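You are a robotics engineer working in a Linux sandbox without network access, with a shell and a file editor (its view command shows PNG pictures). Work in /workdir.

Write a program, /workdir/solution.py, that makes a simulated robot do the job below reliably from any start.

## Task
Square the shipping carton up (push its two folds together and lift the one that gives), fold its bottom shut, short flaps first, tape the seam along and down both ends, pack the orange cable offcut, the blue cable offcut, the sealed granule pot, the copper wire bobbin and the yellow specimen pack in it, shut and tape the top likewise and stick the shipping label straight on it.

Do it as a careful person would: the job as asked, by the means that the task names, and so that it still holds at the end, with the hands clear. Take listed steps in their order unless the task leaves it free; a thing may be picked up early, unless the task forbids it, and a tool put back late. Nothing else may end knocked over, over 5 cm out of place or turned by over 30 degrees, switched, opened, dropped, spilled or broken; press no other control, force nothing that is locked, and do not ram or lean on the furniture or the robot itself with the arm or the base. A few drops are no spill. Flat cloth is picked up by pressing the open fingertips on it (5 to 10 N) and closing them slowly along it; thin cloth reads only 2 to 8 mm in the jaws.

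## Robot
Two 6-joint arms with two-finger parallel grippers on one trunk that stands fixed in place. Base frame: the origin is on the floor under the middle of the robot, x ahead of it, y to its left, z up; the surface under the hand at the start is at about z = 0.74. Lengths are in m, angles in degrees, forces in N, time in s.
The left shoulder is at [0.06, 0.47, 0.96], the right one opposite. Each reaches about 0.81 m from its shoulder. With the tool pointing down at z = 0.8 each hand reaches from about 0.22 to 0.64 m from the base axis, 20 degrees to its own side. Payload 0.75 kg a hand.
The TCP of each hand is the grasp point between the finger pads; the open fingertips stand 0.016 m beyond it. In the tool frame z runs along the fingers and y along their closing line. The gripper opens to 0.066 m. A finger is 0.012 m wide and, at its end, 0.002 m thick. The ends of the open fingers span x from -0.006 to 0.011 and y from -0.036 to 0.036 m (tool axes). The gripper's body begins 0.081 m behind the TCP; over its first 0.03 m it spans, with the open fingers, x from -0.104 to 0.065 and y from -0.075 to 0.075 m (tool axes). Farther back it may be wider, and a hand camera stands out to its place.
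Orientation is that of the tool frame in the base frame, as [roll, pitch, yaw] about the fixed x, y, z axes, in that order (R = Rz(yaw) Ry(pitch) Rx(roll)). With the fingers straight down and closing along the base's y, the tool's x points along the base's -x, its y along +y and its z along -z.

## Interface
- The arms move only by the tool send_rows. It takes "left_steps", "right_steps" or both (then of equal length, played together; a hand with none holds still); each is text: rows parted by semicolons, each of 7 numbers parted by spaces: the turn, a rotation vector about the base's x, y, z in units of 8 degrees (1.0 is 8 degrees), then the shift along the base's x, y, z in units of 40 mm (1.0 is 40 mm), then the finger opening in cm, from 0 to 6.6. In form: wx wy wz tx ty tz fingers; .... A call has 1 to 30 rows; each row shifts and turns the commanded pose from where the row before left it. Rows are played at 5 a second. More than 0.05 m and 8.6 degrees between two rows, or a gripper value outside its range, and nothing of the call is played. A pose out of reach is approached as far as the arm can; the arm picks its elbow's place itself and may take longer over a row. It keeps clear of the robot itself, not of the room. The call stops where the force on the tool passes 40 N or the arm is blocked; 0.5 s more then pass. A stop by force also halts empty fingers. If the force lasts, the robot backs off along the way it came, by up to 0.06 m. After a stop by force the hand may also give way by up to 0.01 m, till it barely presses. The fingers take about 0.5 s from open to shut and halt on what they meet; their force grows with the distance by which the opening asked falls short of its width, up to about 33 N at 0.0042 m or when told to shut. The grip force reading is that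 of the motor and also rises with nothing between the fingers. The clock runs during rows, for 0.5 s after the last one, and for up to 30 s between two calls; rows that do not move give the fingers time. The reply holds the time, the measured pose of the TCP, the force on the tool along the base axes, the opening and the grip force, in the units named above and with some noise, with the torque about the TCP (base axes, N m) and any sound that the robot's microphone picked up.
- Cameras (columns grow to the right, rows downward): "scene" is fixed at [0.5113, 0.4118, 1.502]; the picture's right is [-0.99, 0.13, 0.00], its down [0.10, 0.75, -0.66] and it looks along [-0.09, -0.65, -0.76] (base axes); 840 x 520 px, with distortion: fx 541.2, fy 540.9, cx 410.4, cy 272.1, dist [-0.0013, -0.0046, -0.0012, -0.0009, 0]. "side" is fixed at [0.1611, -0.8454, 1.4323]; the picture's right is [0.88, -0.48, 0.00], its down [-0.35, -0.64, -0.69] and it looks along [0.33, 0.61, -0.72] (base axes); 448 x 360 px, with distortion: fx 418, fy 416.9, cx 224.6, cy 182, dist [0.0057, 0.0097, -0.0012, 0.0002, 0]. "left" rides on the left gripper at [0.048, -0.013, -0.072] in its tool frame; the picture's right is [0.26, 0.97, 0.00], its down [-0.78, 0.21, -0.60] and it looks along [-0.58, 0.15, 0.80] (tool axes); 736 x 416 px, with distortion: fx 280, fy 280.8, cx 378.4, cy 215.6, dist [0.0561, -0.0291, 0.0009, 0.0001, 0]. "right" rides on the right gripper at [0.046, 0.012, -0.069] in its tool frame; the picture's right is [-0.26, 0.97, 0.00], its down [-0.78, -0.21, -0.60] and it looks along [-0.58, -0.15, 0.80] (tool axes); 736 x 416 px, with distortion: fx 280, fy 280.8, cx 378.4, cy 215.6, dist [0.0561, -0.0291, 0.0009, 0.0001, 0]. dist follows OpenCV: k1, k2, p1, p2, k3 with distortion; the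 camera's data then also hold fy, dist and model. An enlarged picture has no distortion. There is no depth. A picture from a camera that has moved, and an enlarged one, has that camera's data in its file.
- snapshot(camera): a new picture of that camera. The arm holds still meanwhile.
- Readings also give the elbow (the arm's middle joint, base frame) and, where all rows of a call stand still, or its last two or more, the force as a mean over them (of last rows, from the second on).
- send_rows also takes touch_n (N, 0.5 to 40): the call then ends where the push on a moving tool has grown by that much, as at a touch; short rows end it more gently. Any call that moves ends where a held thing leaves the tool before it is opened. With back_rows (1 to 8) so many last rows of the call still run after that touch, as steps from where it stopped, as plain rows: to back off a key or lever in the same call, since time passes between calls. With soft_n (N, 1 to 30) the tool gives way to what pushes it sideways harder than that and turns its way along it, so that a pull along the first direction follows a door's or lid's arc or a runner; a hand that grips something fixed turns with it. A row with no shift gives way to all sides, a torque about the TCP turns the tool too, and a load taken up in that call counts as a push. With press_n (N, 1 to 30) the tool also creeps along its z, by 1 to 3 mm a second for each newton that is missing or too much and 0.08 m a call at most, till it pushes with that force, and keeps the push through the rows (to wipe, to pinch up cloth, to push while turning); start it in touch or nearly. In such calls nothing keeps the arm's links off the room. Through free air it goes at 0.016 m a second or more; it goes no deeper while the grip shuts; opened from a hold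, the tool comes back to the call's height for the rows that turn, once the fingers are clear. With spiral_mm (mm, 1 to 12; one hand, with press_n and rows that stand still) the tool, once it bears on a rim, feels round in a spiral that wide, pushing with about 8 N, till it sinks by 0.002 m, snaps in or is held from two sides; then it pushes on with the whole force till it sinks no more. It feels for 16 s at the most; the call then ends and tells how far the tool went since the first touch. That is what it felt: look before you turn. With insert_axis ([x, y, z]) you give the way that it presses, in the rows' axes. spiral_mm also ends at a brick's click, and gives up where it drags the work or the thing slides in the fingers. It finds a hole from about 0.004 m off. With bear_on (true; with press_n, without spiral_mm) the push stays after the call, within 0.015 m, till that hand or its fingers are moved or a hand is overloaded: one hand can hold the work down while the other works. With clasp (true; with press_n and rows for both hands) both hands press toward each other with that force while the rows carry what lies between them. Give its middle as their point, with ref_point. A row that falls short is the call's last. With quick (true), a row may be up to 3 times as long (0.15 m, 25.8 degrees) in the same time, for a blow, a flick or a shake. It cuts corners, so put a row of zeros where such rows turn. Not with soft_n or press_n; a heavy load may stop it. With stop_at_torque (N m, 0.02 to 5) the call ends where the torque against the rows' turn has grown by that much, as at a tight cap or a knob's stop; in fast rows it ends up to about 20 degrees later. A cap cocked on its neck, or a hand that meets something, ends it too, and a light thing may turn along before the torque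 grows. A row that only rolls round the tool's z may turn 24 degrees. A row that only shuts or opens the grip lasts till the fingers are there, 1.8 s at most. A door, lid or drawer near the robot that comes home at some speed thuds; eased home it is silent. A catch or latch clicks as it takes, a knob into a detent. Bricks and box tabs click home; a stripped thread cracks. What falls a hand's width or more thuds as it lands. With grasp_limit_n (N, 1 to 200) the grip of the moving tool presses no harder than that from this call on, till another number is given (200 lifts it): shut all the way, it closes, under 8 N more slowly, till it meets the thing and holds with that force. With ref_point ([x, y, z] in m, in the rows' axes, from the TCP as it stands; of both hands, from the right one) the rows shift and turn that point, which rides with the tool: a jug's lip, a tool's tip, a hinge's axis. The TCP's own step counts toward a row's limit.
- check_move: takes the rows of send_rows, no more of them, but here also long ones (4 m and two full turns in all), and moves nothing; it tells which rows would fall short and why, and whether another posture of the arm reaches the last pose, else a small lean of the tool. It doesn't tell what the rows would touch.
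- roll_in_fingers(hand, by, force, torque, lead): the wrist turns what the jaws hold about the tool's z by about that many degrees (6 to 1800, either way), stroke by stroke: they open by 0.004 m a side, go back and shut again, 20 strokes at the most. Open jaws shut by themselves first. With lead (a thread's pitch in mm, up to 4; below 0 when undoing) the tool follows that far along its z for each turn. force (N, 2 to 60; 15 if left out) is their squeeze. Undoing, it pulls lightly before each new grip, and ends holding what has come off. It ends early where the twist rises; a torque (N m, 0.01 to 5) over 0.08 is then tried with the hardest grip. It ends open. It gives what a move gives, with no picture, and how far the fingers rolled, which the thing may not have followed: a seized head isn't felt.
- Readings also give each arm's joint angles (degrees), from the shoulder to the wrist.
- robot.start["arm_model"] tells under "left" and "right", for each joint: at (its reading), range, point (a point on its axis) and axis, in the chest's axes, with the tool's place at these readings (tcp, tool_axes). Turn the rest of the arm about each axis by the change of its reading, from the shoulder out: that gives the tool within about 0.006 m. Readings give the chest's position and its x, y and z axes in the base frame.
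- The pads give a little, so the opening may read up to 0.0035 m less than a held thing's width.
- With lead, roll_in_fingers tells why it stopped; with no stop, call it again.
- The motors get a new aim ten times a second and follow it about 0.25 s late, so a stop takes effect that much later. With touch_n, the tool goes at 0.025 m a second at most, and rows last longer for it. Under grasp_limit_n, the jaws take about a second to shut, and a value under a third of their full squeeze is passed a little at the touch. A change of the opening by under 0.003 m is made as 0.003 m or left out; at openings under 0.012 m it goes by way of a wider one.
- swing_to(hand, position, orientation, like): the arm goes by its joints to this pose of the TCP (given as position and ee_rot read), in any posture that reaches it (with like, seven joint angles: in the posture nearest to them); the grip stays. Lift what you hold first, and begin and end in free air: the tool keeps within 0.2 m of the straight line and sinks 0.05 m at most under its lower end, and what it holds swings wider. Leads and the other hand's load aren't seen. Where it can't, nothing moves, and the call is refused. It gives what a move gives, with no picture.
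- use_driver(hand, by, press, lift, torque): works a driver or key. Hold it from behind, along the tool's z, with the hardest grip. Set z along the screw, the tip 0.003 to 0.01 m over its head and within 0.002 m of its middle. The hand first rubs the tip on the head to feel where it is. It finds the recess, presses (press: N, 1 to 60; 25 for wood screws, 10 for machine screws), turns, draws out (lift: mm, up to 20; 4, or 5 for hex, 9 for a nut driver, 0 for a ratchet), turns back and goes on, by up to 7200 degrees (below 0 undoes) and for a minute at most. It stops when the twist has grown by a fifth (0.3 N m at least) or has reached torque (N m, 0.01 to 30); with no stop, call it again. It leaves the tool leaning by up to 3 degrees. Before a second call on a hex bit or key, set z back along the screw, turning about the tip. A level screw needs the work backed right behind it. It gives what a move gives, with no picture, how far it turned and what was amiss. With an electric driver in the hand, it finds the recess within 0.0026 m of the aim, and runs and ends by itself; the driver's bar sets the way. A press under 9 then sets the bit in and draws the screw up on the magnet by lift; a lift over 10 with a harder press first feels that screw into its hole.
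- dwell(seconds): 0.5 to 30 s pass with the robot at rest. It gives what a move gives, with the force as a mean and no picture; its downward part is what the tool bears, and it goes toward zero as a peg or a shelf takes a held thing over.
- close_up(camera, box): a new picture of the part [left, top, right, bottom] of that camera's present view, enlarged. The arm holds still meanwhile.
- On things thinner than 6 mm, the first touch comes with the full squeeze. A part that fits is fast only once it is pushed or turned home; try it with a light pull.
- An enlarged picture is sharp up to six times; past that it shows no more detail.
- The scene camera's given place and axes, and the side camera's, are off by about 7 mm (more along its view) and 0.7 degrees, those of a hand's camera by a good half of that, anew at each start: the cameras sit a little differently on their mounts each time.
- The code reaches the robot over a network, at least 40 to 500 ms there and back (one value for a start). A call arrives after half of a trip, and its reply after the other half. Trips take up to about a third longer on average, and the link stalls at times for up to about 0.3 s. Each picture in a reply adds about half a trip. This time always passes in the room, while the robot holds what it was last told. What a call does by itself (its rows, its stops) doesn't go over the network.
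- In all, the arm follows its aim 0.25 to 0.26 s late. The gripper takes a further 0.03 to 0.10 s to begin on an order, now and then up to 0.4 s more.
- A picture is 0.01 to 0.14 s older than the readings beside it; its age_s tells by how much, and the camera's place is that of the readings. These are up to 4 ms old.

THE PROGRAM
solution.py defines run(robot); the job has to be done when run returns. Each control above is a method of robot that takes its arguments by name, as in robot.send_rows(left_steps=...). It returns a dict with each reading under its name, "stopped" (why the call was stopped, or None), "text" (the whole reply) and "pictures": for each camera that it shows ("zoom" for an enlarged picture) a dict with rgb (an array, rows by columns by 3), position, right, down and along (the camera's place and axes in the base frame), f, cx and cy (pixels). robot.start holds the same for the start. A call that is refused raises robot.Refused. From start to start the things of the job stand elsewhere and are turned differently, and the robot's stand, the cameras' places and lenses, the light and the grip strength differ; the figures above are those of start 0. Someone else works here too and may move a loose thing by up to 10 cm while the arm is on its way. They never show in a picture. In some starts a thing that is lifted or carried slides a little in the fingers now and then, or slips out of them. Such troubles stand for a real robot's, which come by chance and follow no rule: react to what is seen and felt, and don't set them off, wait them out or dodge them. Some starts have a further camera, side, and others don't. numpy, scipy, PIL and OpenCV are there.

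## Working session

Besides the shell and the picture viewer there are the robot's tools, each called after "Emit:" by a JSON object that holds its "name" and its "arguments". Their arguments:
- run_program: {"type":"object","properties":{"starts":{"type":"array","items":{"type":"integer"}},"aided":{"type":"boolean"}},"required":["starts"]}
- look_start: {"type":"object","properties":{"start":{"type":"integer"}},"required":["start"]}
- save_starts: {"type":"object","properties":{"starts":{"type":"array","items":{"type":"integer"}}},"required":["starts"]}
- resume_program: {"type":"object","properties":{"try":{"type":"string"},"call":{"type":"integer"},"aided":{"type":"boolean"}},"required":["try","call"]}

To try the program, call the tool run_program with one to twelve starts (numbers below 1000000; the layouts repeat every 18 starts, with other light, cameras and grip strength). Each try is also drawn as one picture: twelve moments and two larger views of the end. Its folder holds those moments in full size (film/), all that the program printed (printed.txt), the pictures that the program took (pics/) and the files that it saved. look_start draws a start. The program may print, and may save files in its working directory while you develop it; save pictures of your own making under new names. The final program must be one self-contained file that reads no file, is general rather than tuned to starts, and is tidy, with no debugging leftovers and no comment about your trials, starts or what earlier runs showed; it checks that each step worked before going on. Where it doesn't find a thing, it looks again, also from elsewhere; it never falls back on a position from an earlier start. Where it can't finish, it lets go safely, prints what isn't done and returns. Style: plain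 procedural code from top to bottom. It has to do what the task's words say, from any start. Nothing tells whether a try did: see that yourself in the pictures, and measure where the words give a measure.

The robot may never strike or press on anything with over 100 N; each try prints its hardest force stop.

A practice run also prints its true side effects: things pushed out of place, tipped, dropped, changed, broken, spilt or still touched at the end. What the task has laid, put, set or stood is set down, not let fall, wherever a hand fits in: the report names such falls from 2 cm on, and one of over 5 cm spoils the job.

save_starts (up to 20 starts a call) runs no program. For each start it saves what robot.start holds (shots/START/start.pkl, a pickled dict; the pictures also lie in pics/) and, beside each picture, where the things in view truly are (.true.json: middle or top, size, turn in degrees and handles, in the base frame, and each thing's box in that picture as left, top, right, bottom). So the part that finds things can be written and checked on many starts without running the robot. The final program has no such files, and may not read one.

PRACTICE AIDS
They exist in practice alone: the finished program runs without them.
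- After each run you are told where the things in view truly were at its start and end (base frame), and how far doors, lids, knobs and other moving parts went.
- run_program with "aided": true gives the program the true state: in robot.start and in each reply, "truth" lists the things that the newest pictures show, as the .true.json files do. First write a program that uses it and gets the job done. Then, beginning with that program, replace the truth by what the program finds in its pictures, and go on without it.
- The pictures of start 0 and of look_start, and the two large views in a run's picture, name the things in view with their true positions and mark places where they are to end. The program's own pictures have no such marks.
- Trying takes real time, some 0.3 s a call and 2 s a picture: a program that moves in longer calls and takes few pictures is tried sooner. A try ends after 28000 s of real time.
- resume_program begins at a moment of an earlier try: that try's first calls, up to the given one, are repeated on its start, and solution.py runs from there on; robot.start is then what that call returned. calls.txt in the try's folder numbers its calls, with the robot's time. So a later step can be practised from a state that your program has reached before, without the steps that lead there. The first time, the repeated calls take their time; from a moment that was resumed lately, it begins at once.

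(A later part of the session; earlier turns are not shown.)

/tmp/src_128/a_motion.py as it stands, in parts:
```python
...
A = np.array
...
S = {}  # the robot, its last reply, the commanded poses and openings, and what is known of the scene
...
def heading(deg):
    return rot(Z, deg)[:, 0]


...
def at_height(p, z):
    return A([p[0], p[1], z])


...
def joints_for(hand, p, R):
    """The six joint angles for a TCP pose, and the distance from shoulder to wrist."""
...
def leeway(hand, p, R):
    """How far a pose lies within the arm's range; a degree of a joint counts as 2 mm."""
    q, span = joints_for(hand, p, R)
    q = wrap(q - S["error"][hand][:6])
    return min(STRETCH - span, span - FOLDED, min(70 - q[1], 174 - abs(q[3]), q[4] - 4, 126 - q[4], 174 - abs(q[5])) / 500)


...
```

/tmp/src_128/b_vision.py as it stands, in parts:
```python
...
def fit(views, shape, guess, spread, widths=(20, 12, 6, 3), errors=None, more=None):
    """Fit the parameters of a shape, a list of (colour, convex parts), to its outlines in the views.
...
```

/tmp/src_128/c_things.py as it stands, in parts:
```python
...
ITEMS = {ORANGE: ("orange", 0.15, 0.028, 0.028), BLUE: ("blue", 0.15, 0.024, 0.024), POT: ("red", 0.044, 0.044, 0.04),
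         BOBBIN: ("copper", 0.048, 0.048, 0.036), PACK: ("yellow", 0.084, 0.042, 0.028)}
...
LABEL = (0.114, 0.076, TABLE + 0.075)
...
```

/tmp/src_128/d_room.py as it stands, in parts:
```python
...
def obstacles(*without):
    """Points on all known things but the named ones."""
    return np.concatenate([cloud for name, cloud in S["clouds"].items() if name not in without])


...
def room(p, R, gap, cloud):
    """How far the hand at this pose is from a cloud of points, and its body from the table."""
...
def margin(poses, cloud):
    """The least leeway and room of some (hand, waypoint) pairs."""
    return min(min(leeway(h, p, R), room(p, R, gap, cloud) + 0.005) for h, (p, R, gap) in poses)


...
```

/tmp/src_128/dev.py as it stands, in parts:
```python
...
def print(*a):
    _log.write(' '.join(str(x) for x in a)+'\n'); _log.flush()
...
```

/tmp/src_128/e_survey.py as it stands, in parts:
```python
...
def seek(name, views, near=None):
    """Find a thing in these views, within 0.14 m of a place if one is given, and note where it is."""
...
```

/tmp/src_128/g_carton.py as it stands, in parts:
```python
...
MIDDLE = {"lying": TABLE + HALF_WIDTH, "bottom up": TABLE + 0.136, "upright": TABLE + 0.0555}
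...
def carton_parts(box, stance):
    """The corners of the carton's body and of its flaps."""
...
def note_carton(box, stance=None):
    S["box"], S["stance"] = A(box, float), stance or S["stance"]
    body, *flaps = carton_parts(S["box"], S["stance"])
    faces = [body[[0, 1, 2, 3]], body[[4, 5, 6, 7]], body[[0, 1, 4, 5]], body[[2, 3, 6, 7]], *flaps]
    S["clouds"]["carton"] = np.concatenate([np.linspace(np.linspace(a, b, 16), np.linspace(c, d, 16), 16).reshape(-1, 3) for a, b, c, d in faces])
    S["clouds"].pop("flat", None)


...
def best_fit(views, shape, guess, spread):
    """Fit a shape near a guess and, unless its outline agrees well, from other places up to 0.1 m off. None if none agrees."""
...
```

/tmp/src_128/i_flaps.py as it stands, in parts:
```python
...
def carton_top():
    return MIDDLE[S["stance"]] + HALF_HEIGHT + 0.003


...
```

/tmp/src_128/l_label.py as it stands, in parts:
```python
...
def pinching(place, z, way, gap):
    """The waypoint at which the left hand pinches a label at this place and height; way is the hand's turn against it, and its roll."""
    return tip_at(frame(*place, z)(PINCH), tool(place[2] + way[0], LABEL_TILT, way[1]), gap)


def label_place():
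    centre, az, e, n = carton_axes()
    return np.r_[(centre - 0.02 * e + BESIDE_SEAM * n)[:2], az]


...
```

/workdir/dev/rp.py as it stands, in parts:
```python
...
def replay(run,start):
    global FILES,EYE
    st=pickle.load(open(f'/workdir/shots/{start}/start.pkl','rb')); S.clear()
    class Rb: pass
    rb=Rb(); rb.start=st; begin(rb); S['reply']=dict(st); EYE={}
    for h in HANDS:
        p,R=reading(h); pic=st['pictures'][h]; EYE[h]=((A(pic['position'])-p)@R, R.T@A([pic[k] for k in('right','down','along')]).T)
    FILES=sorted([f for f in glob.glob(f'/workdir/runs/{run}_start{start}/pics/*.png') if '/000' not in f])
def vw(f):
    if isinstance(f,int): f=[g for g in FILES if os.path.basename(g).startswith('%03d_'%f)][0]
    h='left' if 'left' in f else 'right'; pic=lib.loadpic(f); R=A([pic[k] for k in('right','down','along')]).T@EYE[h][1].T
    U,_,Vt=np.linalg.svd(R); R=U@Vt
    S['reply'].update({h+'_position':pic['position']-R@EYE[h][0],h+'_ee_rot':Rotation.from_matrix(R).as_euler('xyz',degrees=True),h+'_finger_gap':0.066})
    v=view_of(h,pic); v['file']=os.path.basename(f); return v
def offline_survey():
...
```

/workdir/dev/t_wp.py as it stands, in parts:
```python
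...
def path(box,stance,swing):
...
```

```bash
cd /workdir; cat src/l_label.py; tail -75 runs/128_start267/calls.txt | tr '\n' ';'; python - <<'E'
import cv2,numpy as np,glob,os
def pics(s): return sorted(glob.glob(f'runs/128_start{s}/pics/*.png'),key=lambda f:int(os.path.basename(f).split('_')[0]))
def lab(f,k=0.46):
    im=cv2.resize(cv2.imread(f),None,fx=k,fy=k); cv2.putText(im,f'{os.path.basename(f)[:-4]}',(4,16),0,0.55,(0,255,0),2); return im
p=pics(267)[-24:]
ims=[lab(f) for f in p]; ims+= [ims[0]*0]*(-len(ims)%4)
cv2.imwrite('/tmp/m1.png',np.vstack([np.hstack(ims[i:i+4]) for i in range(0,len(ims),4)]))
E
```

```text
# ---------------------------------------------------------------- the label

PINCH, LABEL_TILT = A([-0.045, 0.016, 0]), 82  # where on its free end it is pinched, from the side
BESIDE_SEAM = 0.041


def pinching(place, z, way, gap):
    """The waypoint at which the left hand pinches a label at this place and height; way is the hand's turn against it, and its roll."""
    return tip_at(frame(*place, z)(PINCH), tool(place[2] + way[0], LABEL_TILT, way[1]), gap)


def label_place():
    centre, az, e, n = carton_axes()
    return np.r_[(centre - 0.02 * e + BESIDE_SEAM * n)[:2], az]


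def held_label(x, way):
    """The three parts of the pinched label in the tool frame, from how far it has slid and turned there, and how far it droops."""
    p, R, _ = pinching(np.zeros(3), 0, way, 0)
    level = R.T @ tool(way[0], 90, way[1])
    corner, parts = frame(*x[:3], 0)(-X * LABEL[0] / 2 - PINCH), []
    for droop in (0, x[3], x[3] + x[4]):
        piece = block((0, LABEL[0] / 3), (-LABEL[1] / 2, LABEL[1] / 2), (0,)) @ (rot(Z, x[2]) @ rot(Y, droop)).T + corner
        corner = piece[2:].mean(0)
        parts.append(piece @ R @ level + TIP * Z)
    return parts


def take_label():
    """Pinch the label's free end, peel it off the feeder and hold it over the carton. Gives the way it is held and how it lies in the fingers."""
    for _ in range(4):
        travel(right=REST["right"])
        if not seek("label", [look_from("left", *vantage("left", S["clouds"]["label"], None, 60))]):
            search("label")
        place, goal, cloud = S["at"]["label"], label_place(), obstacles("label")
        way = max(product((-55, -45, -63, -35), (90, -90)), key=lambda way: min(0.012, margin(
            [("left", pinching(at, z, way, 0.024)) for at, z in ((place, LABEL[2]), (goal, carton_top() + 0.03))], cloud)))
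        p, R, gap = pinching(place, LABEL[2] + 0.002, way, 0.024)
        if travel(left=(p - 0.04 * R[:, 2], R, gap)):
            continue
        settle(left=(p - 0.04 * R[:, 2], R))
        move("left", (p,), step=0.008, hold=1)
        grip("left", 0, hold=4)
        move("left", *((p + Z * up - heading(place[2]) * back,) for up, back in ((0.012, 0.003), (0.027, 0.011), (0.047, 0.03), (0.1, 0.05))), step=0.006)
        hanging = A([0, 0, 0, 30, 15])
        S["load"]["left"] = np.concatenate(held_label(hanging, way))
        travel(left=pinching(goal, carton_top() + 0.075, way, 0))
        p, R = pose("left")
        for turn, slope in ((0, 70), (-40, 60), (30, 55)):
            view = look_from("right", *vantage("right", p + S["load"]["left"] @ R.T, goal[2] + 150 + turn, slope))
            x, _, agree = fit([view], lambda x: [("white", [p + part @ R.T for part in held_label(x, way)])], hanging, (0.006, 0.006, 8, 10, 10), (24, 16, 10, 6, 4, 3))
            if agree[0, 0] > max(20, 0.45 * agree[0, 1]):
                return way, x
        del S["load"]["left"]
        if not seek("label", [look_from("right", *vantage("right", S["clouds"]["label"], None, 60))]):
            return way, hanging
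    raise Failed("the label could not be peeled off the feeder")


def stick_label():
    """Lay the label beside the seam, far end first, and press it down all over."""
    way, held = take_label()
    goal, top, e = label_place(), carton_top() - 0.004, heading(S["box"][2])
    hand_at = np.r_[(frame(*goal)(PINCH) - rot(Z, goal[2] - held[2]) @ (PINCH + np.r_[held[:2], 0]))[:2], goal[2] - held[2]]

    def lowered(along, up, gap=0):
        return pinching(hand_at + along * e, top + up, way, gap)

    def pressing(along, press, gap=0.052):
        p = at_height(goal, top) + along * e
        return tip_at(p + Z * (-press * give("right", p) if press else 0.014), tool(goal[2] + 180, 20), gap)

    def dab(*alongs, gap=0.052):
        move("right", *(pressing(along, press, gap) for along in alongs for press in (0, 9, 9, 9, 0)), step=0.007)

    settle(left=lowered(0.018, 0.075)[:2])
    move("left", lowered(0.016, 0.05), lowered(0.008, 0.033), lowered(0, 0.015), step=0.004, hold=1)
    p, R, gap = pressing(0.044, 0)
    travel(right=(p + Z * 0.04, R, gap))
    dab(0.044, 0.028)
    move("right", pressing(0.006, 0), pressing(0.006, 9), step=0.007, hold=2)
    move("left", lowered(0, 0.02, 0.012), hold=3)
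    move("left", shifted("left", -0.05 * S["aim"]["left"][1][:, 2]), step=0.005)
    let_go("left")
    dab(0.006, -0.012, -0.03, -0.046)
    dab(-0.046, -0.02, 0.01, 0.04, gap=0.02)
    move("right", shifted("right", Z * 0.08))


def check_label():
    see_carton(loose=1)
    goal, top = label_place(), carton_top() - 0.004
    sheet = block(*A(LABEL[:2])[:, None] * [-0.5, 0.5], (0,))
    for hand, az in (("right", 80), ("left", -75), ("right", 40)):
        view = look_from(hand, *vantage(hand, frame(*goal, top)(sheet), az, 65))
        place = refine([view], lambda x: [("white", [frame(*x, top)(sheet)])], goal)
        if place is not None and abs(place[2] - goal[2]) < 6:
            return
    raise Failed("the label does not lie straight on the carton")
531 1174.8 s send_rows;532 1180.6 s send_rows;533 1183.0 s send_rows;534 1189.7 s send_rows;535 1190.5 s send_rows;536 1191.3 s send_rows;537 1194.4 s send_rows;538 1198.6 s send_rows;539 1200.6 s send_rows;540 1207.3 s send_rows;541 1211.1 s send_rows;542 1217.8 s send_rows;543 1219.0 s send_rows;544 1221.6 s send_rows;545 1226.3 s send_rows;546 1228.7 s send_rows;547 1230.4 s send_rows;548 1233.8 s send_rows;549 1240.2 s send_rows;550 1242.3 s send_rows;551 1249.0 s send_rows;552 1253.1 s send_rows;553 1257.5 s send_rows;554 1259.1 s send_rows;555 1260.5 s send_rows;556 1267.2 s send_rows;557 1269.1 s send_rows;558 1269.2 s snapshot;559 1274.8 s send_rows;560 1274.9 s snapshot;561 1275.1 s snapshot;562 1276.7 s send_rows;563 1276.9 s snapshot;564 1278.6 s send_rows;565 1278.8 s snapshot;566 1284.7 s send_rows;567 1287.1 s send_rows;568 1287.2 s snapshot;569 1294.5 s send_rows;570 1299.3 s send_rows;571 1300.4 s send_rows;572 1302.2 s send_rows;573 1304.0 s send_rows;574 1308.8 s send_rows;575 1316.0 s send_rows;576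 1322.8 s send_rows;577 1326.4 s send_rows;578 1331.1 s send_rows;579 1331.2 s snapshot;580 1332.3 s send_rows;581 1333.1 s send_rows;582 1337.3 s send_rows;583 1339.8 s send_rows;584 1346.2 s send_rows;585 1348.9 s send_rows;586 1350.3 s send_rows;587 1352.9 s send_rows;588 1354.7 s send_rows;589 1356.0 s send_rows;590 1362.6 s send_rows;591 1367.8 s send_rows;592 1374.7 s send_rows;593 1380.3 s send_rows;594 1381.4 s send_rows;595 1386.5 s send_rows;596 1386.6 s snapshot;597 1386.8 s snapshot;598 1389.1 s send_rows;599 1389.2 s snapshot;600 1390.7 s send_rows;601 1390.8 s snapshot;602 1392.8 s send_rows;603 1393.0 s snapshot;604 1397.3 s send_rows;605 1400.1 s send_rows;
```

View /tmp/m1.png

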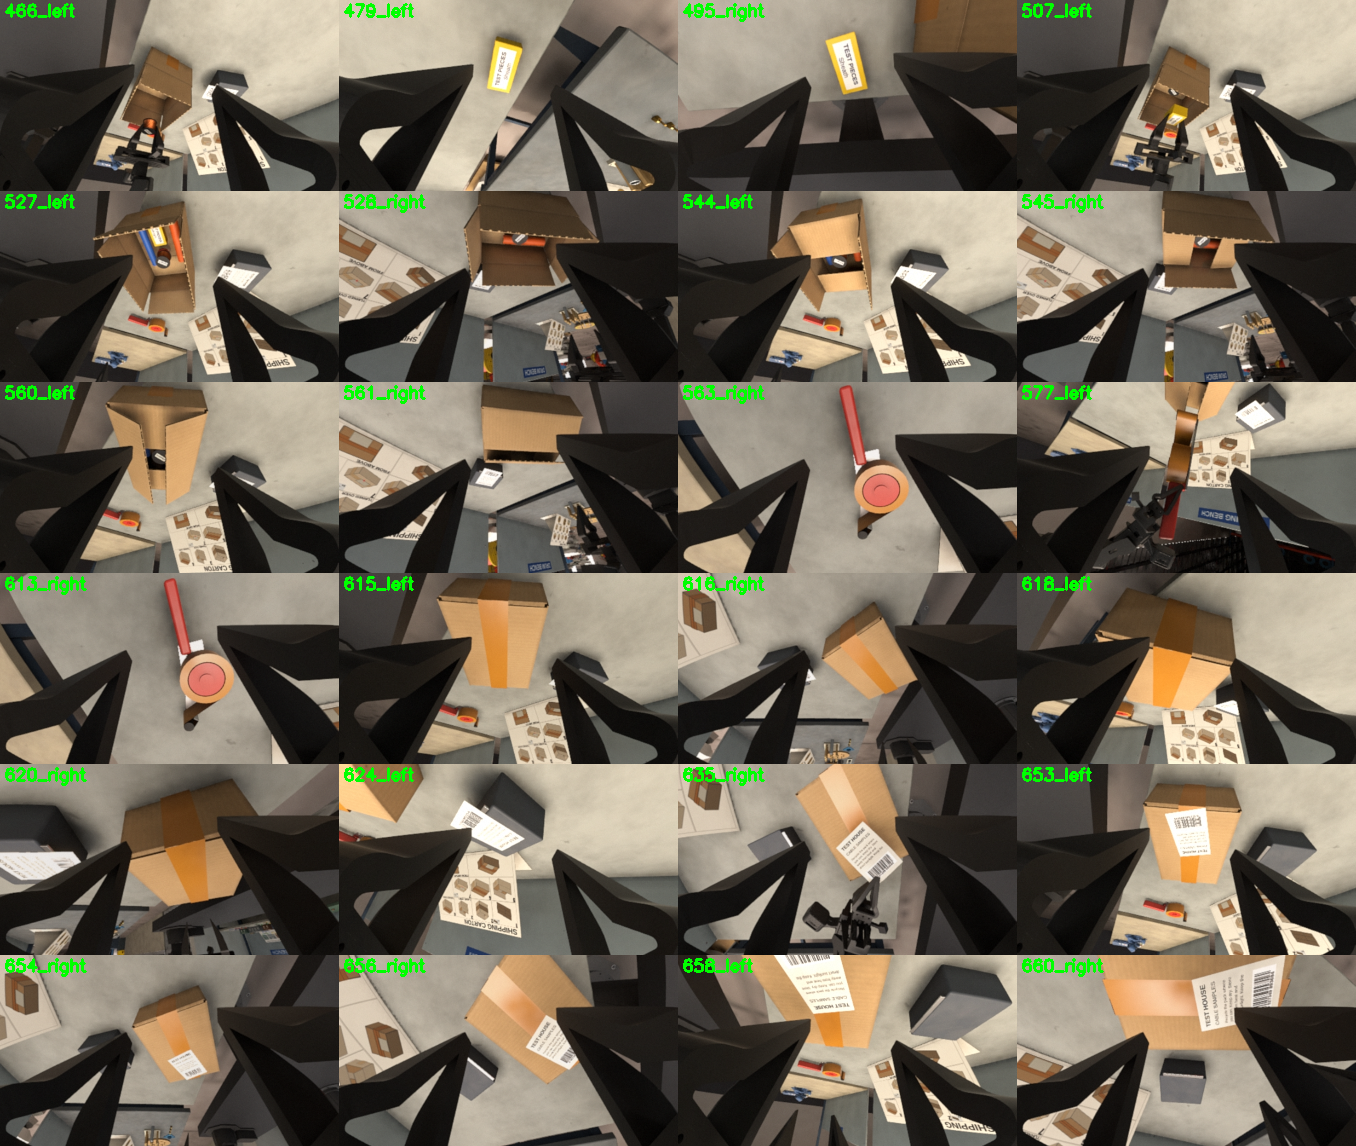

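View /workdir/runs/128_start267/film.png

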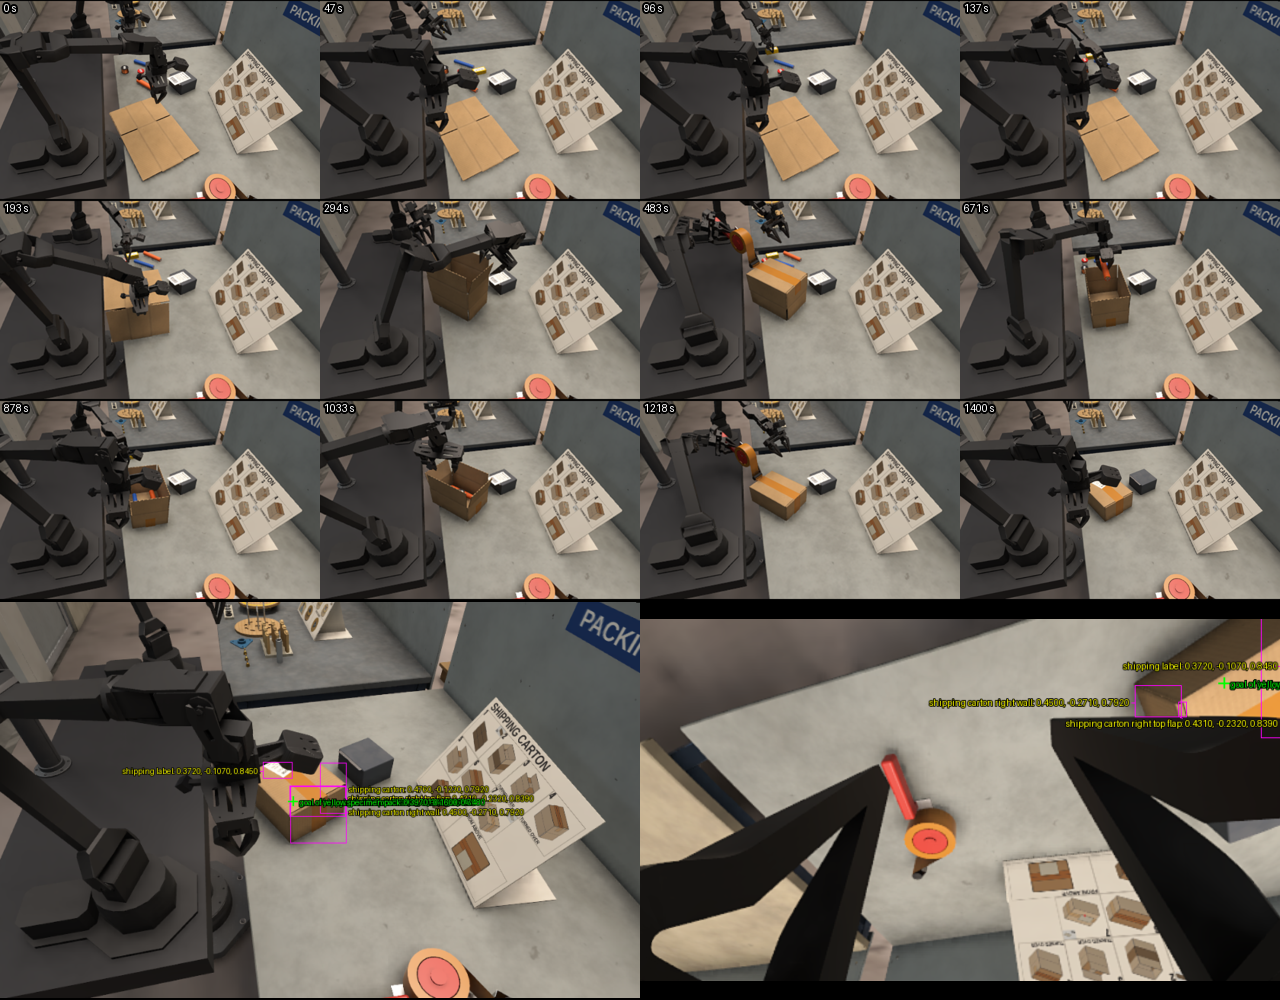

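```bash
cd /workdir && sed -n '1,/^# -----.*holding/p' src/g_carton.py; cat dev/rp.py; ls shots | tr '\n' ' '; grep -n "^def work_place" -A16 src/*.py; grep -n "^def fit" -A42 src/b_vision.py
```

```text
# ---------------------------------------------------------------- the carton

HALF_LENGTH, HALF_WIDTH, HALF_HEIGHT, FLAP = 0.1235, 0.0885, 0.0505, 0.085
MIDDLE = {"lying": TABLE + HALF_WIDTH, "bottom up": TABLE + 0.136, "upright": TABLE + 0.0555}
# S["box"] holds x, y, the azimuth of its length, how far its walls are out of square, and how far its upper flaps are folded in:
# the short ones ahead and behind, the long ones on the left and on the right


def carton_parts(box, stance):
    """The corners of the carton's body and of its flaps."""
    x, y, az, skew = box[:4]
    along, across = X * HALF_LENGTH, heading(90 + skew) * HALF_WIDTH
    parts = [A([a * along + b * across + c * Z * HALF_HEIGHT for a, b, c in product((1, -1), repeat=3)])]
    for up, angles in ((Z, box[4:]), (-Z, [0] * 4 * (stance != "upright"))):
        for (out, side), angle in zip(((along, across), (-along, across), (across, along), (-across, along)), angles):
            tip = FLAP * (up * cos(angle) - unit(out) * sin(angle))
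            parts.append(A([out + up * (HALF_HEIGHT + 0.002 * sin(angle)) + k * tip + j * (side - 0.003 * unit(side)) for k in (0, 1) for j in (1, -1)]))
    return [frame(x, y, az, MIDDLE[stance])(part @ rot(X, 90 * (stance == "lying")).T) for part in parts]


def note_carton(box, stance=None):
    S["box"], S["stance"] = A(box, float), stance or S["stance"]
    body, *flaps = carton_parts(S["box"], S["stance"])
    faces = [body[[0, 1, 2, 3]], body[[4, 5, 6, 7]], body[[0, 1, 4, 5]], body[[2, 3, 6, 7]], *flaps]
    S["clouds"]["carton"] = np.concatenate([np.linspace(np.linspace(a, b, 16), np.linspace(c, d, 16), 16).reshape(-1, 3) for a, b, c, d in faces])
    S["clouds"].pop("flat", None)


def carton_axes():
    """The carton's middle on the floor, its azimuth, and the directions along it and across it."""
    x, y, az = S["box"][:3]
    return A([x, y, 0]), az, heading(az), heading(az + 90)


def best_fit(views, shape, guess, spread):
    """Fit a shape near a guess and, unless its outline agrees well, from other places up to 0.1 m off. None if none agrees."""
    best = (0.55, None)
    for dx, dy in sorted(product((0, 0.07, -0.07), repeat=2), key=np.linalg.norm):
        x, _, agree = fit(views, shape, guess + np.r_[dx, dy, np.zeros(len(guess) - 2)], spread, (36, 24, 16, 10, 6, 4, 3))
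        best = max(best, (agree[:, 0].sum() / max(60, agree[:, 1].sum()), x), key=lambda tried: tried[0])
        if best[0] > 0.75:
            break
    return best[1]


def sees_carton(hands=HANDS, loose=15):
    """Look at the carton and note its pose and how its flaps stand; they may be as many degrees from their noted angles as loose says."""
    def shape(x):
        """Its seeming size is fitted too, since the cameras' distance is not known exactly."""
        middle = at_height(x, MIDDLE[S["stance"]])
        return [("card", [middle + (part - middle) * x[8] for part in carton_parts(x[:8], S["stance"])])]

    spread = [0.03, 0.03, 10, 0.3 if S["stance"] == "upright" else 6, *[loose] * 4, 0.015]
    for turn, slope in ((0, 50), (25, 60), (-25, 40)):
        travel(**{h: vantage(h, S["clouds"]["carton"], {"left": -75, "right": 80}[h] + turn, slope) for h in hands})
        box = best_fit([look(h) for h in hands], shape, np.r_[S["box"], 0.98], spread)
        if box is not None:
            note_carton(box[:8])
            return True
    return False


def see_carton(hands=HANDS, loose=15):
    """If the carton is not near its noted place, it is sought all over the table."""
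    if sees_carton(hands, loose):
        return
    views, grid = [], plan_grid((0.1, 0.75), (-0.7, 0.45), MIDDLE[S["stance"]], 0.006)
    for h in hands:
        travel(**{h: REST[h]})
    for h in hands:
        views += [look_from(h, (0.26, SHOULDER[h][1] * k, 1.13), tool(0)) for k in (0.25, 0.7)]
    rough, _ = best_place(votes_for(views, "card", grid), grid, patch(2 * HALF_LENGTH, 2 * HALF_WIDTH, 0.05), range(-150, 30, 6))
    for az in (rough[2], S["box"][2], S["box"][2] - 35, S["box"][2] + 35):
        note_carton(np.r_[rough[:2], az, S["box"][3:]])
        if sees_carton(hands, loose):
            return
    raise Failed("the carton was not found")


def see_flat():
    for turn, slope in ((0, 62), (25, 50), (-25, 70)):
        views = [look_from("right", *vantage("right", S["clouds"]["flat"], 20 + turn, slope))]
        flat = best_fit(views, flat_shape, S["at"]["flat"], (0.03, 0.03, 10))
        if flat is not None:
            return note("flat", flat)
    raise Failed("the flat carton was not found")


# ---------------------------------------------------------------- holding it between both hands
# rebuild the state of an unaided run from its pictures
exec(open('/workdir/dev/vt.py').read())
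def replay(run,start):
    global FILES,EYE
    st=pickle.load(open(f'/workdir/shots/{start}/start.pkl','rb')); S.clear()
    class Rb: pass
    rb=Rb(); rb.start=st; begin(rb); S['reply']=dict(st); EYE={}
    for h in HANDS:
        p,R=reading(h); pic=st['pictures'][h]; EYE[h]=((A(pic['position'])-p)@R, R.T@A([pic[k] for k in('right','down','along')]).T)
    FILES=sorted([f for f in glob.glob(f'/workdir/runs/{run}_start{start}/pics/*.png') if '/000' not in f])
def vw(f):
    if isinstance(f,int): f=[g for g in FILES if os.path.basename(g).startswith('%03d_'%f)][0]
    h='left' if 'left' in f else 'right'; pic=lib.loadpic(f); R=A([pic[k] for k in('right','down','along')]).T@EYE[h][1].T
    U,_,Vt=np.linalg.svd(R); R=U@Vt
    S['reply'].update({h+'_position':pic['position']-R@EYE[h][0],h+'_ee_rot':Rotation.from_matrix(R).as_euler('xyz',degrees=True),h+'_finger_gap':0.066})
    v=view_of(h,pic); v['file']=os.path.basename(f); return v
def offline_survey():
    global travel,look_from,search,SV
    it=iter(FILES); SV=[]
    keep=travel,look_from,search
    travel=lambda **k:None
    def look_from(h,*a):
        SV.append(vw(next(it))); return SV[-1]
    search=lambda n:print('search',n)
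    survey(); travel,look_from,search=keep
0 1 10 1000 1001 1002 1003 1004 1005 1006 1007 1008 1009 1010 1011 1012 1013 1014 1015 1016 1017 1018 1019 1020 1021 1022 1023 1024 1025 1026 1027 1028 1029 1030 1031 1032 1033 1034 1035 1036 1037 1038 1039 1040 1041 1042 1043 1044 1045 1046 1047 1048 1049 1050 1051 1052 1053 1054 1055 1056 1057 1058 1059 11 12 13 14 15 16 17 2 221 230 3 4 5 6 7 8 9 src/h_square.py:142:def work_place():
src/h_square.py-143-    """Where the carton is folded and taped. It is turned away from a near leaflet, the more so when it stands low."""
src/h_square.py-144-    near = np.clip((0.6 - S["at"].get("leaflet", [1])[0]) / 0.1, 0, 1.1) * (1 if S["stance"] == "upright" else 0.62)
src/h_square.py-145-    return A([np.clip(S["edge"] + 0.115, 0.35, 0.385), -0.17, -47]) - near * A([0.032, 0.038, 13])
src/h_square.py-146-
src/h_square.py-147-
src/h_square.py-148-def standing_place(y, keys):
src/h_square.py-149-    """A place near y for the carton to stand squarely before the robot, with room for the hands at the clasps that keys gives for it."""
src/h_square.py-150-    cloud = obstacles("carton", *ITEMS)
src/h_square.py-151-
src/h_square.py-152-    def worth(place):
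src/h_square.py-153-        body = filled(carton_parts(np.r_[place, np.zeros(5)], "upright")[0], 0.03)
src/h_square.py-154-        hands = margin([pair for key in keys(place) for pair in clasp_on(*key, 0.015).items()], cloud)
src/h_square.py-155-        return min(hands, apart(body, cloud), place[0] - S["edge"] - 0.06, 0.025) - 0.05 * np.linalg.norm(place[:2] - [work_place()[0], y])
src/h_square.py-156-
src/h_square.py-157-    return max((A([x, y + dy, -90]) for x in np.arange(0.3, 0.4, 0.015) for dy in np.arange(-0.08, 0.11, 0.02)), key=worth)
src/h_square.py-158-
140:def fit(views, shape, guess, spread, widths=(20, 12, 6, 3), errors=None, more=None):
141-    """Fit the parameters of a shape, a list of (colour, convex parts), to its outlines in the views.
142-
143-    Gives the parameters, how far each may still be off, and for each view how many outline points agree and how many were seen."""
144-    guess, spread = A(guess, float), A(spread, float)
145-    x = guess.copy()
146-
147-    def drawn(x):
148-        bodies = [(colour, np.concatenate(parts), [len(part) for part in parts]) for colour, parts in shape(x)]
149-        return [(view, project(view, points, errors and errors(x)[view["camera"]]), sizes, colour)
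150-                for view in views for colour, points, sizes in bodies]
151-
152-    def misses(x):
153-        return [((c[i] * (1 - t) + c[j] * t - edges) * normals).sum(1) for (_, c, _, _), (i, j, t, edges, normals, _) in zip(drawn(x), matches)]
154-
155-    def misfit(x):
156-        return np.concatenate([*misses(x), more(x) if more else []])
157-
158-    for width in widths:
159-        matches = [match(*body, width) for body in drawn(x)]
160-        r = misfit(x)
161-        J = np.stack([(misfit(x + step) - r) / 0.01 for step in np.diag(spread) * 0.01], 1)
162-        move_by, held = np.zeros(len(x)), len(r) - (len(more(x)) if more else 0)
163-        for scale in np.geomspace(width / 2, max(1, width / 6), 6):
164-            weights = np.r_[0.1 / (1 + ((r + J @ move_by)[:held] / scale) ** 2) ** 2 / max(1, width / 4), np.ones(len(r) - held)]
165-            H = J.T @ (J * weights[:, None]) + np.eye(len(x))
166-            move_by = -np.linalg.solve(H, J.T @ (weights * r) + (x - guess) / spread)
167-        x = x + move_by * spread
168-    agree = A([((np.abs(miss) < 2).sum(), m[5]) for miss, m in zip(misses(x), matches)]).reshape(len(views), -1, 2).sum(1)
169-    return x, np.sqrt(np.diag(np.linalg.inv(H))) * spread, agree
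170-
171-
172-def frame(x, y, az, z=TABLE):
173-    """A function that takes points from a thing's own axes to the base frame."""
174-    R = rot(Z, az)
175-    return lambda points: A(points, float) @ R.T + [x, y, z]
176-
177-
178-def block(x, y, z):
179-    return A([(a, b, c) for a in x for b in y for c in z], float)
180-
181-
182-def drum(radius, z, centre=(0, 0), corners=16):
```

Emit:
{"name": "save_starts", "arguments": {"starts": [267]}}

```text
shots/267: start.pkl, pics/000_scene.true.json, pics/000_right.true.json, pics/000_left.true.json, pics/000_side.true.json
```

```bash
cd /workdir && cat > /tmp/t4.py <<'E'
exec(open('/workdir/dev/rp.py').read())
replay('128',267); offline_survey()
print('label',S['at']['label']*[1000,1000,1],'edge',S['edge'])
for n in ITEMS: S['clouds'].pop(n,None)
note_carton([0.385,-0.16,-49,0,90,90,90,90],'upright')
def shape(x):
    middle = at_height(x, MIDDLE[S["stance"]])
    return [("card", [middle + (part - middle) * x[8] for part in carton_parts(x[:8], S["stance"])])]
def f(fs,loose=1,box=None):
    spread = [0.03, 0.03, 10, 0.3, *[loose] * 4, 0.015]
    V=[vw(k) for k in fs]; x=best_fit(V,shape,np.r_[S['box'] if box is None else box,0.98],spread)
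    print(fs,None if x is None else (x*[1000,1000,1,1,1,1,1,1,1],fit(V,shape,x,spread,(4,3))[2])); return x
x=f([615,616],20); note_carton(x[:8]); f([616]); f([618]); f([620]); f([624]); f([635]); f([653,654]); f([654])
seek('label',[vw(624)]); place=S['at']['label']; print(place*[1000,1000,1]); goal=label_place(); cloud=obstacles('label'); cart=S['clouds']['carton']
for way in product((-55, -45, -63, -35,-75,-20), (90, -90)):
    m=margin([("left", pinching(at, z, way, 0.024)) for at, z in ((place, LABEL[2]), (goal, carton_top() + 0.03))], cloud)
    p,R,g=pinching(place,LABEL[2]+0.002,way,0.024)
    path=[p-0.04*R[:,2],p]+[p + Z * up - heading(place[2]) * back for up, back in ((0.012, 0.003), (0.027, 0.011), (0.047, 0.03), (0.1, 0.05))]
    print(way,'%.3f'%m,'room',A([room(q,R,g,cart) for q in path])*1000,'lee',A([leeway('left',q,R) for q in path])*1000,joints_for('left',p,R)[0])
pickle.dump({k:v for k,v in S.items() if k not in('robot',)},open('/tmp/S267.pkl','wb'))
E
python /tmp/t4.py; sed -n '/^def joints_for/,/^def reaches/p' src/a_motion.py
```

```text
search copper wire bobbin
label [609.77 -99.51  17.22] edge 0.258
[615, 616] (array([ 368.21, -158.74,  -48.71,    0.02,   85.02,   82.65,   90.89,   91.46,    0.98]), array([[170, 197],
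       [115, 124]]))
[616] (array([ 369.63, -158.1 ,  -49.47,    0.05,   85.05,   82.67,   90.9 ,   91.46,    0.98]), array([[129, 139]]))
[618] (array([ 365.46, -158.85,  -48.98,    0.05,   85.04,   82.65,   90.87,   91.47,    0.97]), array([[106, 131]]))
[620] (array([ 372.5 , -158.67,  -50.28,   -0.02,   85.11,   82.67,   90.88,   91.46,    0.97]), array([[ 75, 139]]))
[624] (array([ 367.05, -144.86,  -49.12,    0.02,   85.02,   82.65,   90.89,   91.46,    0.98]), array([[38, 41]]))
[635] (array([ 404.13, -160.14,  -64.86,    0.04,   84.97,   82.65,   90.89,   91.46,    0.98]), array([[157, 202]]))
[653, 654] (array([ 403.51, -162.83,  -64.78,    0.06,   84.95,   82.67,   90.94,   91.48,    0.98]), array([[188, 215],
       [178, 193]]))
[654] (array([ 404.12, -162.84,  -65.03,    0.05,   85.02,   82.65,   90.92,   91.47,    0.98]), array([[185, 197]]))
[610.07 -99.04  18.54]
(-55, 90) -0.024 room [-26.57 -29.55 -30.95 -22.45 -13.13   1.08] lee [18.03  2.13  6.09 11.39 18.96 33.73] [-53.16  68.85  54.68 145.09  29.83 -61.2 ]
(-55, -90) 0.002 room [ -6.66   0.33  -2.13  -7.66 -13.13   1.08] lee [18.03  2.13  6.09 11.39 18.96 33.73] [-53.16  68.85  54.68 145.09  29.83 118.8 ]
(-45, 90) -0.033 room [-37.99 -37.99 -37.82 -30.4  -19.07  -1.36] lee [11.56 -5.35 -1.24  4.15 11.67 26.09] [-56.67  72.59  46.51 120.61  35.37 -40.59]
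(-45, -90) -0.033 room [-37.99 -37.99 -37.82 -30.4  -19.07  -1.36] lee [11.56 -5.35 -1.24  4.15 11.67 26.09] [-56.67  72.59  46.51 120.61  35.37 139.41]
(-63, 90) -0.011 room [-18.58 -16.14 -18.81 -23.22 -13.86  13.  ] lee [ 3.73  4.67  8.64 12.66 20.68 34.99] [-50.11  67.58  57.48 167.84  27.56 -79.97]
(-63, -90) 0.004 room [16.76 14.7  17.55 10.62 -3.37 13.  ] lee [ 3.73  4.67  8.64 12.66 20.68 34.99] [-50.11  67.58  57.48 167.84  27.56 100.03]
(-35, 90) -0.043 room [-49.87 -48.35 -48.37 -36.6  -21.24  -1.33] lee [ -0.43 -22.61 -17.19 -10.59  -2.06  12.72] [-59.63  81.22  28.24  99.17  43.34 -19.95]
(-35, -90) -0.043 room [-49.87 -48.35 -48.37 -36.6  -21.24  -1.33] lee [ -0.43 -22.61 -17.19 -10.59  -2.06  12.72] [-59.63  81.22  28.24  99.17  43.34 160.05]
(-75, 90) 0.003 room [ 11.14   6.81   3.91  -1.65 -13.08  28.16] lee [19.51  3.77  7.85 13.5  21.9  23.25] [ -45.43   68.03   56.48 -156.52   28.39 -109.36]
(-75, -90) 0.003 room [20.27 14.7  26.7  33.02 16.83 28.16] lee [19.51  3.77  7.85 13.5  21.9  23.25] [ -45.43   68.03   56.48 -156.52   28.39   70.64]
(-20, 90) -0.045 room [-48.45 -48.36 -48.96 -39.73 -27.14   0.13] lee [-37.35 -44.52 -42.08 -38.78 -34.16 -29.09] [-62.83  88.8   11.43  86.53  60.55  -7.28]
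(-20, -90) -0.045 room [-48.45 -48.36 -48.96 -39.73 -27.14   0.13] lee [-37.35 -44.52 -42.08 -38.78 -34.16 -29.09] [-62.83  88.8   11.43  86.53  60.55 172.72]
def joints_for(hand, p, R):
    """The six joint angles for a TCP pose, and the distance from shoulder to wrist."""
    d = A(p) - WRIST * R[:, 2] - SHOULDER[hand]
    span = np.linalg.norm(d)
    s = min(span, UPPER_ARM + FOREARM - 1e-6)
    rise = np.degrees(np.arctan2(d[2], np.hypot(d[0], d[1])))
    up = rise + np.degrees(np.arccos(np.clip((UPPER_ARM ** 2 + s * s - FOREARM ** 2) / (2 * UPPER_ARM * s), -1, 1)))
    pitch = -np.degrees(np.arctan2(s * sin(rise) - UPPER_ARM * sin(up), s * cos(rise) - UPPER_ARM * cos(up)))
    q1, q2 = azimuth(d), 90 - up - UPPER_ARM_OFFSET
    wrist = (rot(Z, q1) @ rot(Y, pitch)).T @ R @ tool(0, 90).T
    return A([q1, q2, pitch - q2 + 90, *Rotation.from_matrix(wrist).as_euler("XYX", degrees=True)]), span


def pose_for(hand, q):
    """The TCP pose at six joint angles."""
    fore = rot(Z, q[0]) @ rot(Y, q[1] + q[2] - 90)
    R = fore @ Rotation.from_euler("XYX", q[3:], degrees=True).as_matrix() @ tool(0, 90)
    upper = rot(Z, q[0]) @ rot(Y, q[1] + UPPER_ARM_OFFSET) @ Z
    return SHOULDER[hand] + UPPER_ARM * upper + FOREARM * fore[:, 0] + WRIST * R[:, 2], R


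def leeway(hand, p, R):
    """How far a pose lies within the arm's range; a degree of a joint counts as 2 mm."""
    q, span = joints_for(hand, p, R)
    q = wrap(q - S["error"][hand][:6])
    return min(STRETCH - span, span - FOLDED, min(70 - q[1], 174 - abs(q[3]), q[4] - 4, 126 - q[4], 174 - abs(q[5])) / 500)


def reaches(hand, p, R):
```

Emit:
{"name": "save_starts", "arguments": {"starts": [262,263,264,265,266,268,269,270,271,272,276,252,253,255,256,257,258,259,260,261]}}

```text
shots/262: start.pkl, pics/000_scene.true.json, pics/000_right.true.json, pics/000_left.true.json, pics/000_side.true.json
shots/263: start.pkl, pics/000_scene.true.json, pics/000_right.true.json, pics/000_left.true.json, pics/000_side.true.json
shots/264: start.pkl, pics/000_scene.true.json, pics/000_right.true.json, pics/000_left.true.json, pics/000_side.true.json
shots/265: start.pkl, pics/000_scene.true.json, pics/000_right.true.json, pics/000_left.true.json, pics/000_side.true.json
shots/266: start.pkl, pics/000_scene.true.json, pics/000_right.true.json, pics/000_left.true.json, pics/000_side.true.json
shots/268: start.pkl, pics/000_scene.true.json, pics/000_right.true.json, pics/000_left.true.json, pics/000_side.true.json
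shots/269: start.pkl, pics/000_scene.true.json, pics/000_right.true.json, pics/000_left.true.json, pics/000_side.true.json
shots/270: start.pkl, pics/000_scene.true.json, pics/000_right.true.json, pics/000_left.true.json, pics/000_side.true.json
shots/271: start.pkl, pics/000_scene.true.json, pics/000_right.true.json, pics/000_left.true.json, pics/000_side.true.json
shots/272: start.pkl, pics/000_scene.true.json, pics/000_right.true.json, pics/000_left.true.json, pics/000_side.true.json
shots/276: start.pkl, pics/000_scene.true.json, pics/000_right.true.json, pics/000_left.true.json, pics/000_side.true.json
shots/252: start.pkl, pics/000_scene.true.json, pics/000_right.true.json, pics/000_left.true.json, pics/000_side.true.json
shots/253: start.pkl, pics/000_scene.true.json, pics/000_right.true.json, pics/000_left.true.json, pics/000_side.true.json
shots/255: start.pkl, pics/000_scene.true.json, pics/000_right.true.json, pics/000_left.true.json, pics/000_side.true.json
shots/256: start.pkl, pics/000_scene.true.json, pics/000_right.true.json, pics/000_left.true.json, pics/000_side.true.json
shots/257: start.pkl, pics/000_scene.true.json, pics/000_right.true.json, pics/000_left.true.json, pics/000_side.true.json
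shots/258: start.pkl, pics/000_scene.true.json, pics/000_right.true.json, pics/000_left.true.json, pics/000_side.true.json
shots/259: start.pkl, pics/000_scene.true.json, pics/000_right.true.json, pics/000_left.true.json, pics/000_side.true.json
shots/260: start.pkl, pics/000_scene.true.json, pics/000_right.true.json, pics/000_left.true.json, pics/000_side.true.json
shots/261: start.pkl, pics/000_scene.true.json, pics/000_right.true.json, pics/000_left.true.json, pics/000_side.true.json
```

```bash
cd /workdir && nproc; sed -n '/^def settle/,/^def [a-z_]*(/p' src/a_motion.py | head -30; cat > /tmp/t5.py <<'E'
exec(open('/workdir/dev/rp.py').read())
s=int(sys.argv[1]); replay('128' if s>261 else '126',s); offline_survey()
TR={262:(354,-155,-51,-141),263:(346,-163,-49,-139),264:(347,-158,-48,-140),265:(320,-191,-61,-154),266:(374,-157,-51,-143),267:(397,-160,-65,-141),268:(366,-159,-48,-139),269:(367,-156,-49,-142),270:(374,-165,-49,-141),271:(340,-165,-49,-141),272:(367,-152,-48,-138),276:(371,-155,-49,-137),252:(368,-160,-49,-140),253:(351,-164,-49,-140),255:(368,-153,-48,-140),256:(343,-158,-49,-138),257:(346,-157,-48,-140),258:(371,-157,-48,-139),259:(386,-158,-49,-139),260:(365,-154,-48,-139),261:(346,-148,-49,-142)}[s]
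note_carton([TR[0]/1000,TR[1]/1000,TR[2],0,88,88,90,90] if s!=267 else [0.368,-0.159,-49,0,88,88,90,90],'upright')
def shape(x):
    middle = at_height(x, MIDDLE[S["stance"]])
    return [("card", [middle + (part - middle) * x[8] for part in carton_parts(x[:8], S["stance"])])]
def f(fs,loose=1):
    spread = [0.03, 0.03, 10, 0.3, *[loose] * 4, 0.015]
    V=[vw(k) for k in fs]; x=best_fit(V,shape,np.r_[S['box'],0.98],spread)
    return x,x is not None and fit(V,shape,x,spread,(4,3))[2].sum(0)
F=FILES[:-2] if s==267 else FILES
a,_=f(F[-9:-7],20); note_carton(a[:8]); b,g=f([F[-4]])
k=A([1000,1000,1]); print(s,'pair-true',a[:3]*k-TR[:3],'single-pair',None if b is None else (b-a)[:3]*k,g,'label off',TR[3]+90-TR[2],os.path.basename(F[-4]))
E
for s in 262 263 264 265 266 267 268 269 270 271 272 276 252 253 255 256 257 258 259 260 261; do echo $s; done | OMP_NUM_THREADS=1 OPENBLAS_NUM_THREADS=1 xargs -P $(nproc) -n1 python /tmp/t5.py 2>&1 | grep -v search | sort
```

```text
2
def settle(within=0.003, **goals):
    """In free air, bring one hand or both exactly to a waypoint."""
    for _ in range(3):
        for h in goals:
            rebase(h)
        off = {h: [goal] for h, goal in goals.items() if np.linalg.norm(goal[0] - pose(h)[0]) > within
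               or (len(goal) > 1 and np.linalg.norm(turn_between(pose(h)[1], goal[1])) > 1.5)}
        if not off or go(step=0.01, turn=3, **off):
            return


def arc(hand, start, p, R, gap=None):
252 pair-true [ 6.17 -2.03  0.87] single-pair None False label off -1 643_right.png
253 pair-true [ 0.98 -2.07  1.39] single-pair [-1.64  5.17 -0.78] [111 189] label off -1 630_right.png
255 pair-true [ 2.39 -1.18 -0.72] single-pair [-55.79 -48.58   3.62] [47 68] label off -2 623_right.png
256 pair-true [ 2.28 -3.63  0.05] single-pair [-1.52  3.52 -0.45] [113 183] label off 1 608_right.png
257 pair-true [ 2.76 -6.7  -0.68] single-pair [-84.3  -13.75   2.66] [52 83] label off -2 607_right.png
258 pair-true [-2.08 -2.04 -0.17] single-pair [-1.03 -0.61  0.46] [129 189] label off -1 739_right.png
259 pair-true [-2.18 -2.67  0.54] single-pair [-51.64 -53.52   6.96] [54 82] label off 0 647_right.png
260 pair-true [ 4.78 -4.26 -0.96] single-pair [-85.55 -16.4    5.52] [47 65] label off -1 680_right.png
261 pair-true [ 2.2  -4.01  0.17] single-pair [-1.37  0.97  0.4 ] [116 188] label off -3 612_right.png
262 pair-true [-3.04 -6.16  0.28] single-pair None False label off 0 565_right.png
263 pair-true [-1.73  0.24  0.6 ] single-pair [-52.68 -49.58   6.45] [48 77] label off 0 619_right.png
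264 pair-true [ 2.87 -3.72 -0.51] single-pair [-55.09 -51.52   4.17] [60 85] label off -2 610_right.png
265 pair-true [ 0.91 -6.71  0.35] single-pair [1.04 0.08 0.39] [131 193] label off -3 637_right.png
266 pair-true [ 1.62 -1.46  0.82] single-pair [1.19 0.85 0.24] [146 205] label off -2 598_right.png
267 pair-true [-28.8    1.28  16.29] single-pair [ 35.93  -1.42 -16.15] [157 202] label off 14 635_right.png
268 pair-true [-1.01  2.63  0.77] single-pair None False label off -1 646_right.png
269 pair-true [-0.74 -3.66 -0.28] single-pair [-0.81  3.    0.08] [111 178] label off -3 590_right.png
270 pair-true [ 5.4  -2.85 -0.01] single-pair [-55.43 -48.75   5.49] [57 74] label off -2 649_right.png
271 pair-true [6.13 4.91 0.44] single-pair [-0.48  1.75  0.93] [121 184] label off -2 656_right.png
272 pair-true [-0.44 -4.24  0.12] single-pair [-0.82  3.62 -0.18] [117 191] label off 0 592_right.png
276 pair-true [-2.51 -5.48 -0.15] single-pair [-0.86  1.23  0.3 ] [118 195] label off 2 665_right.png
```

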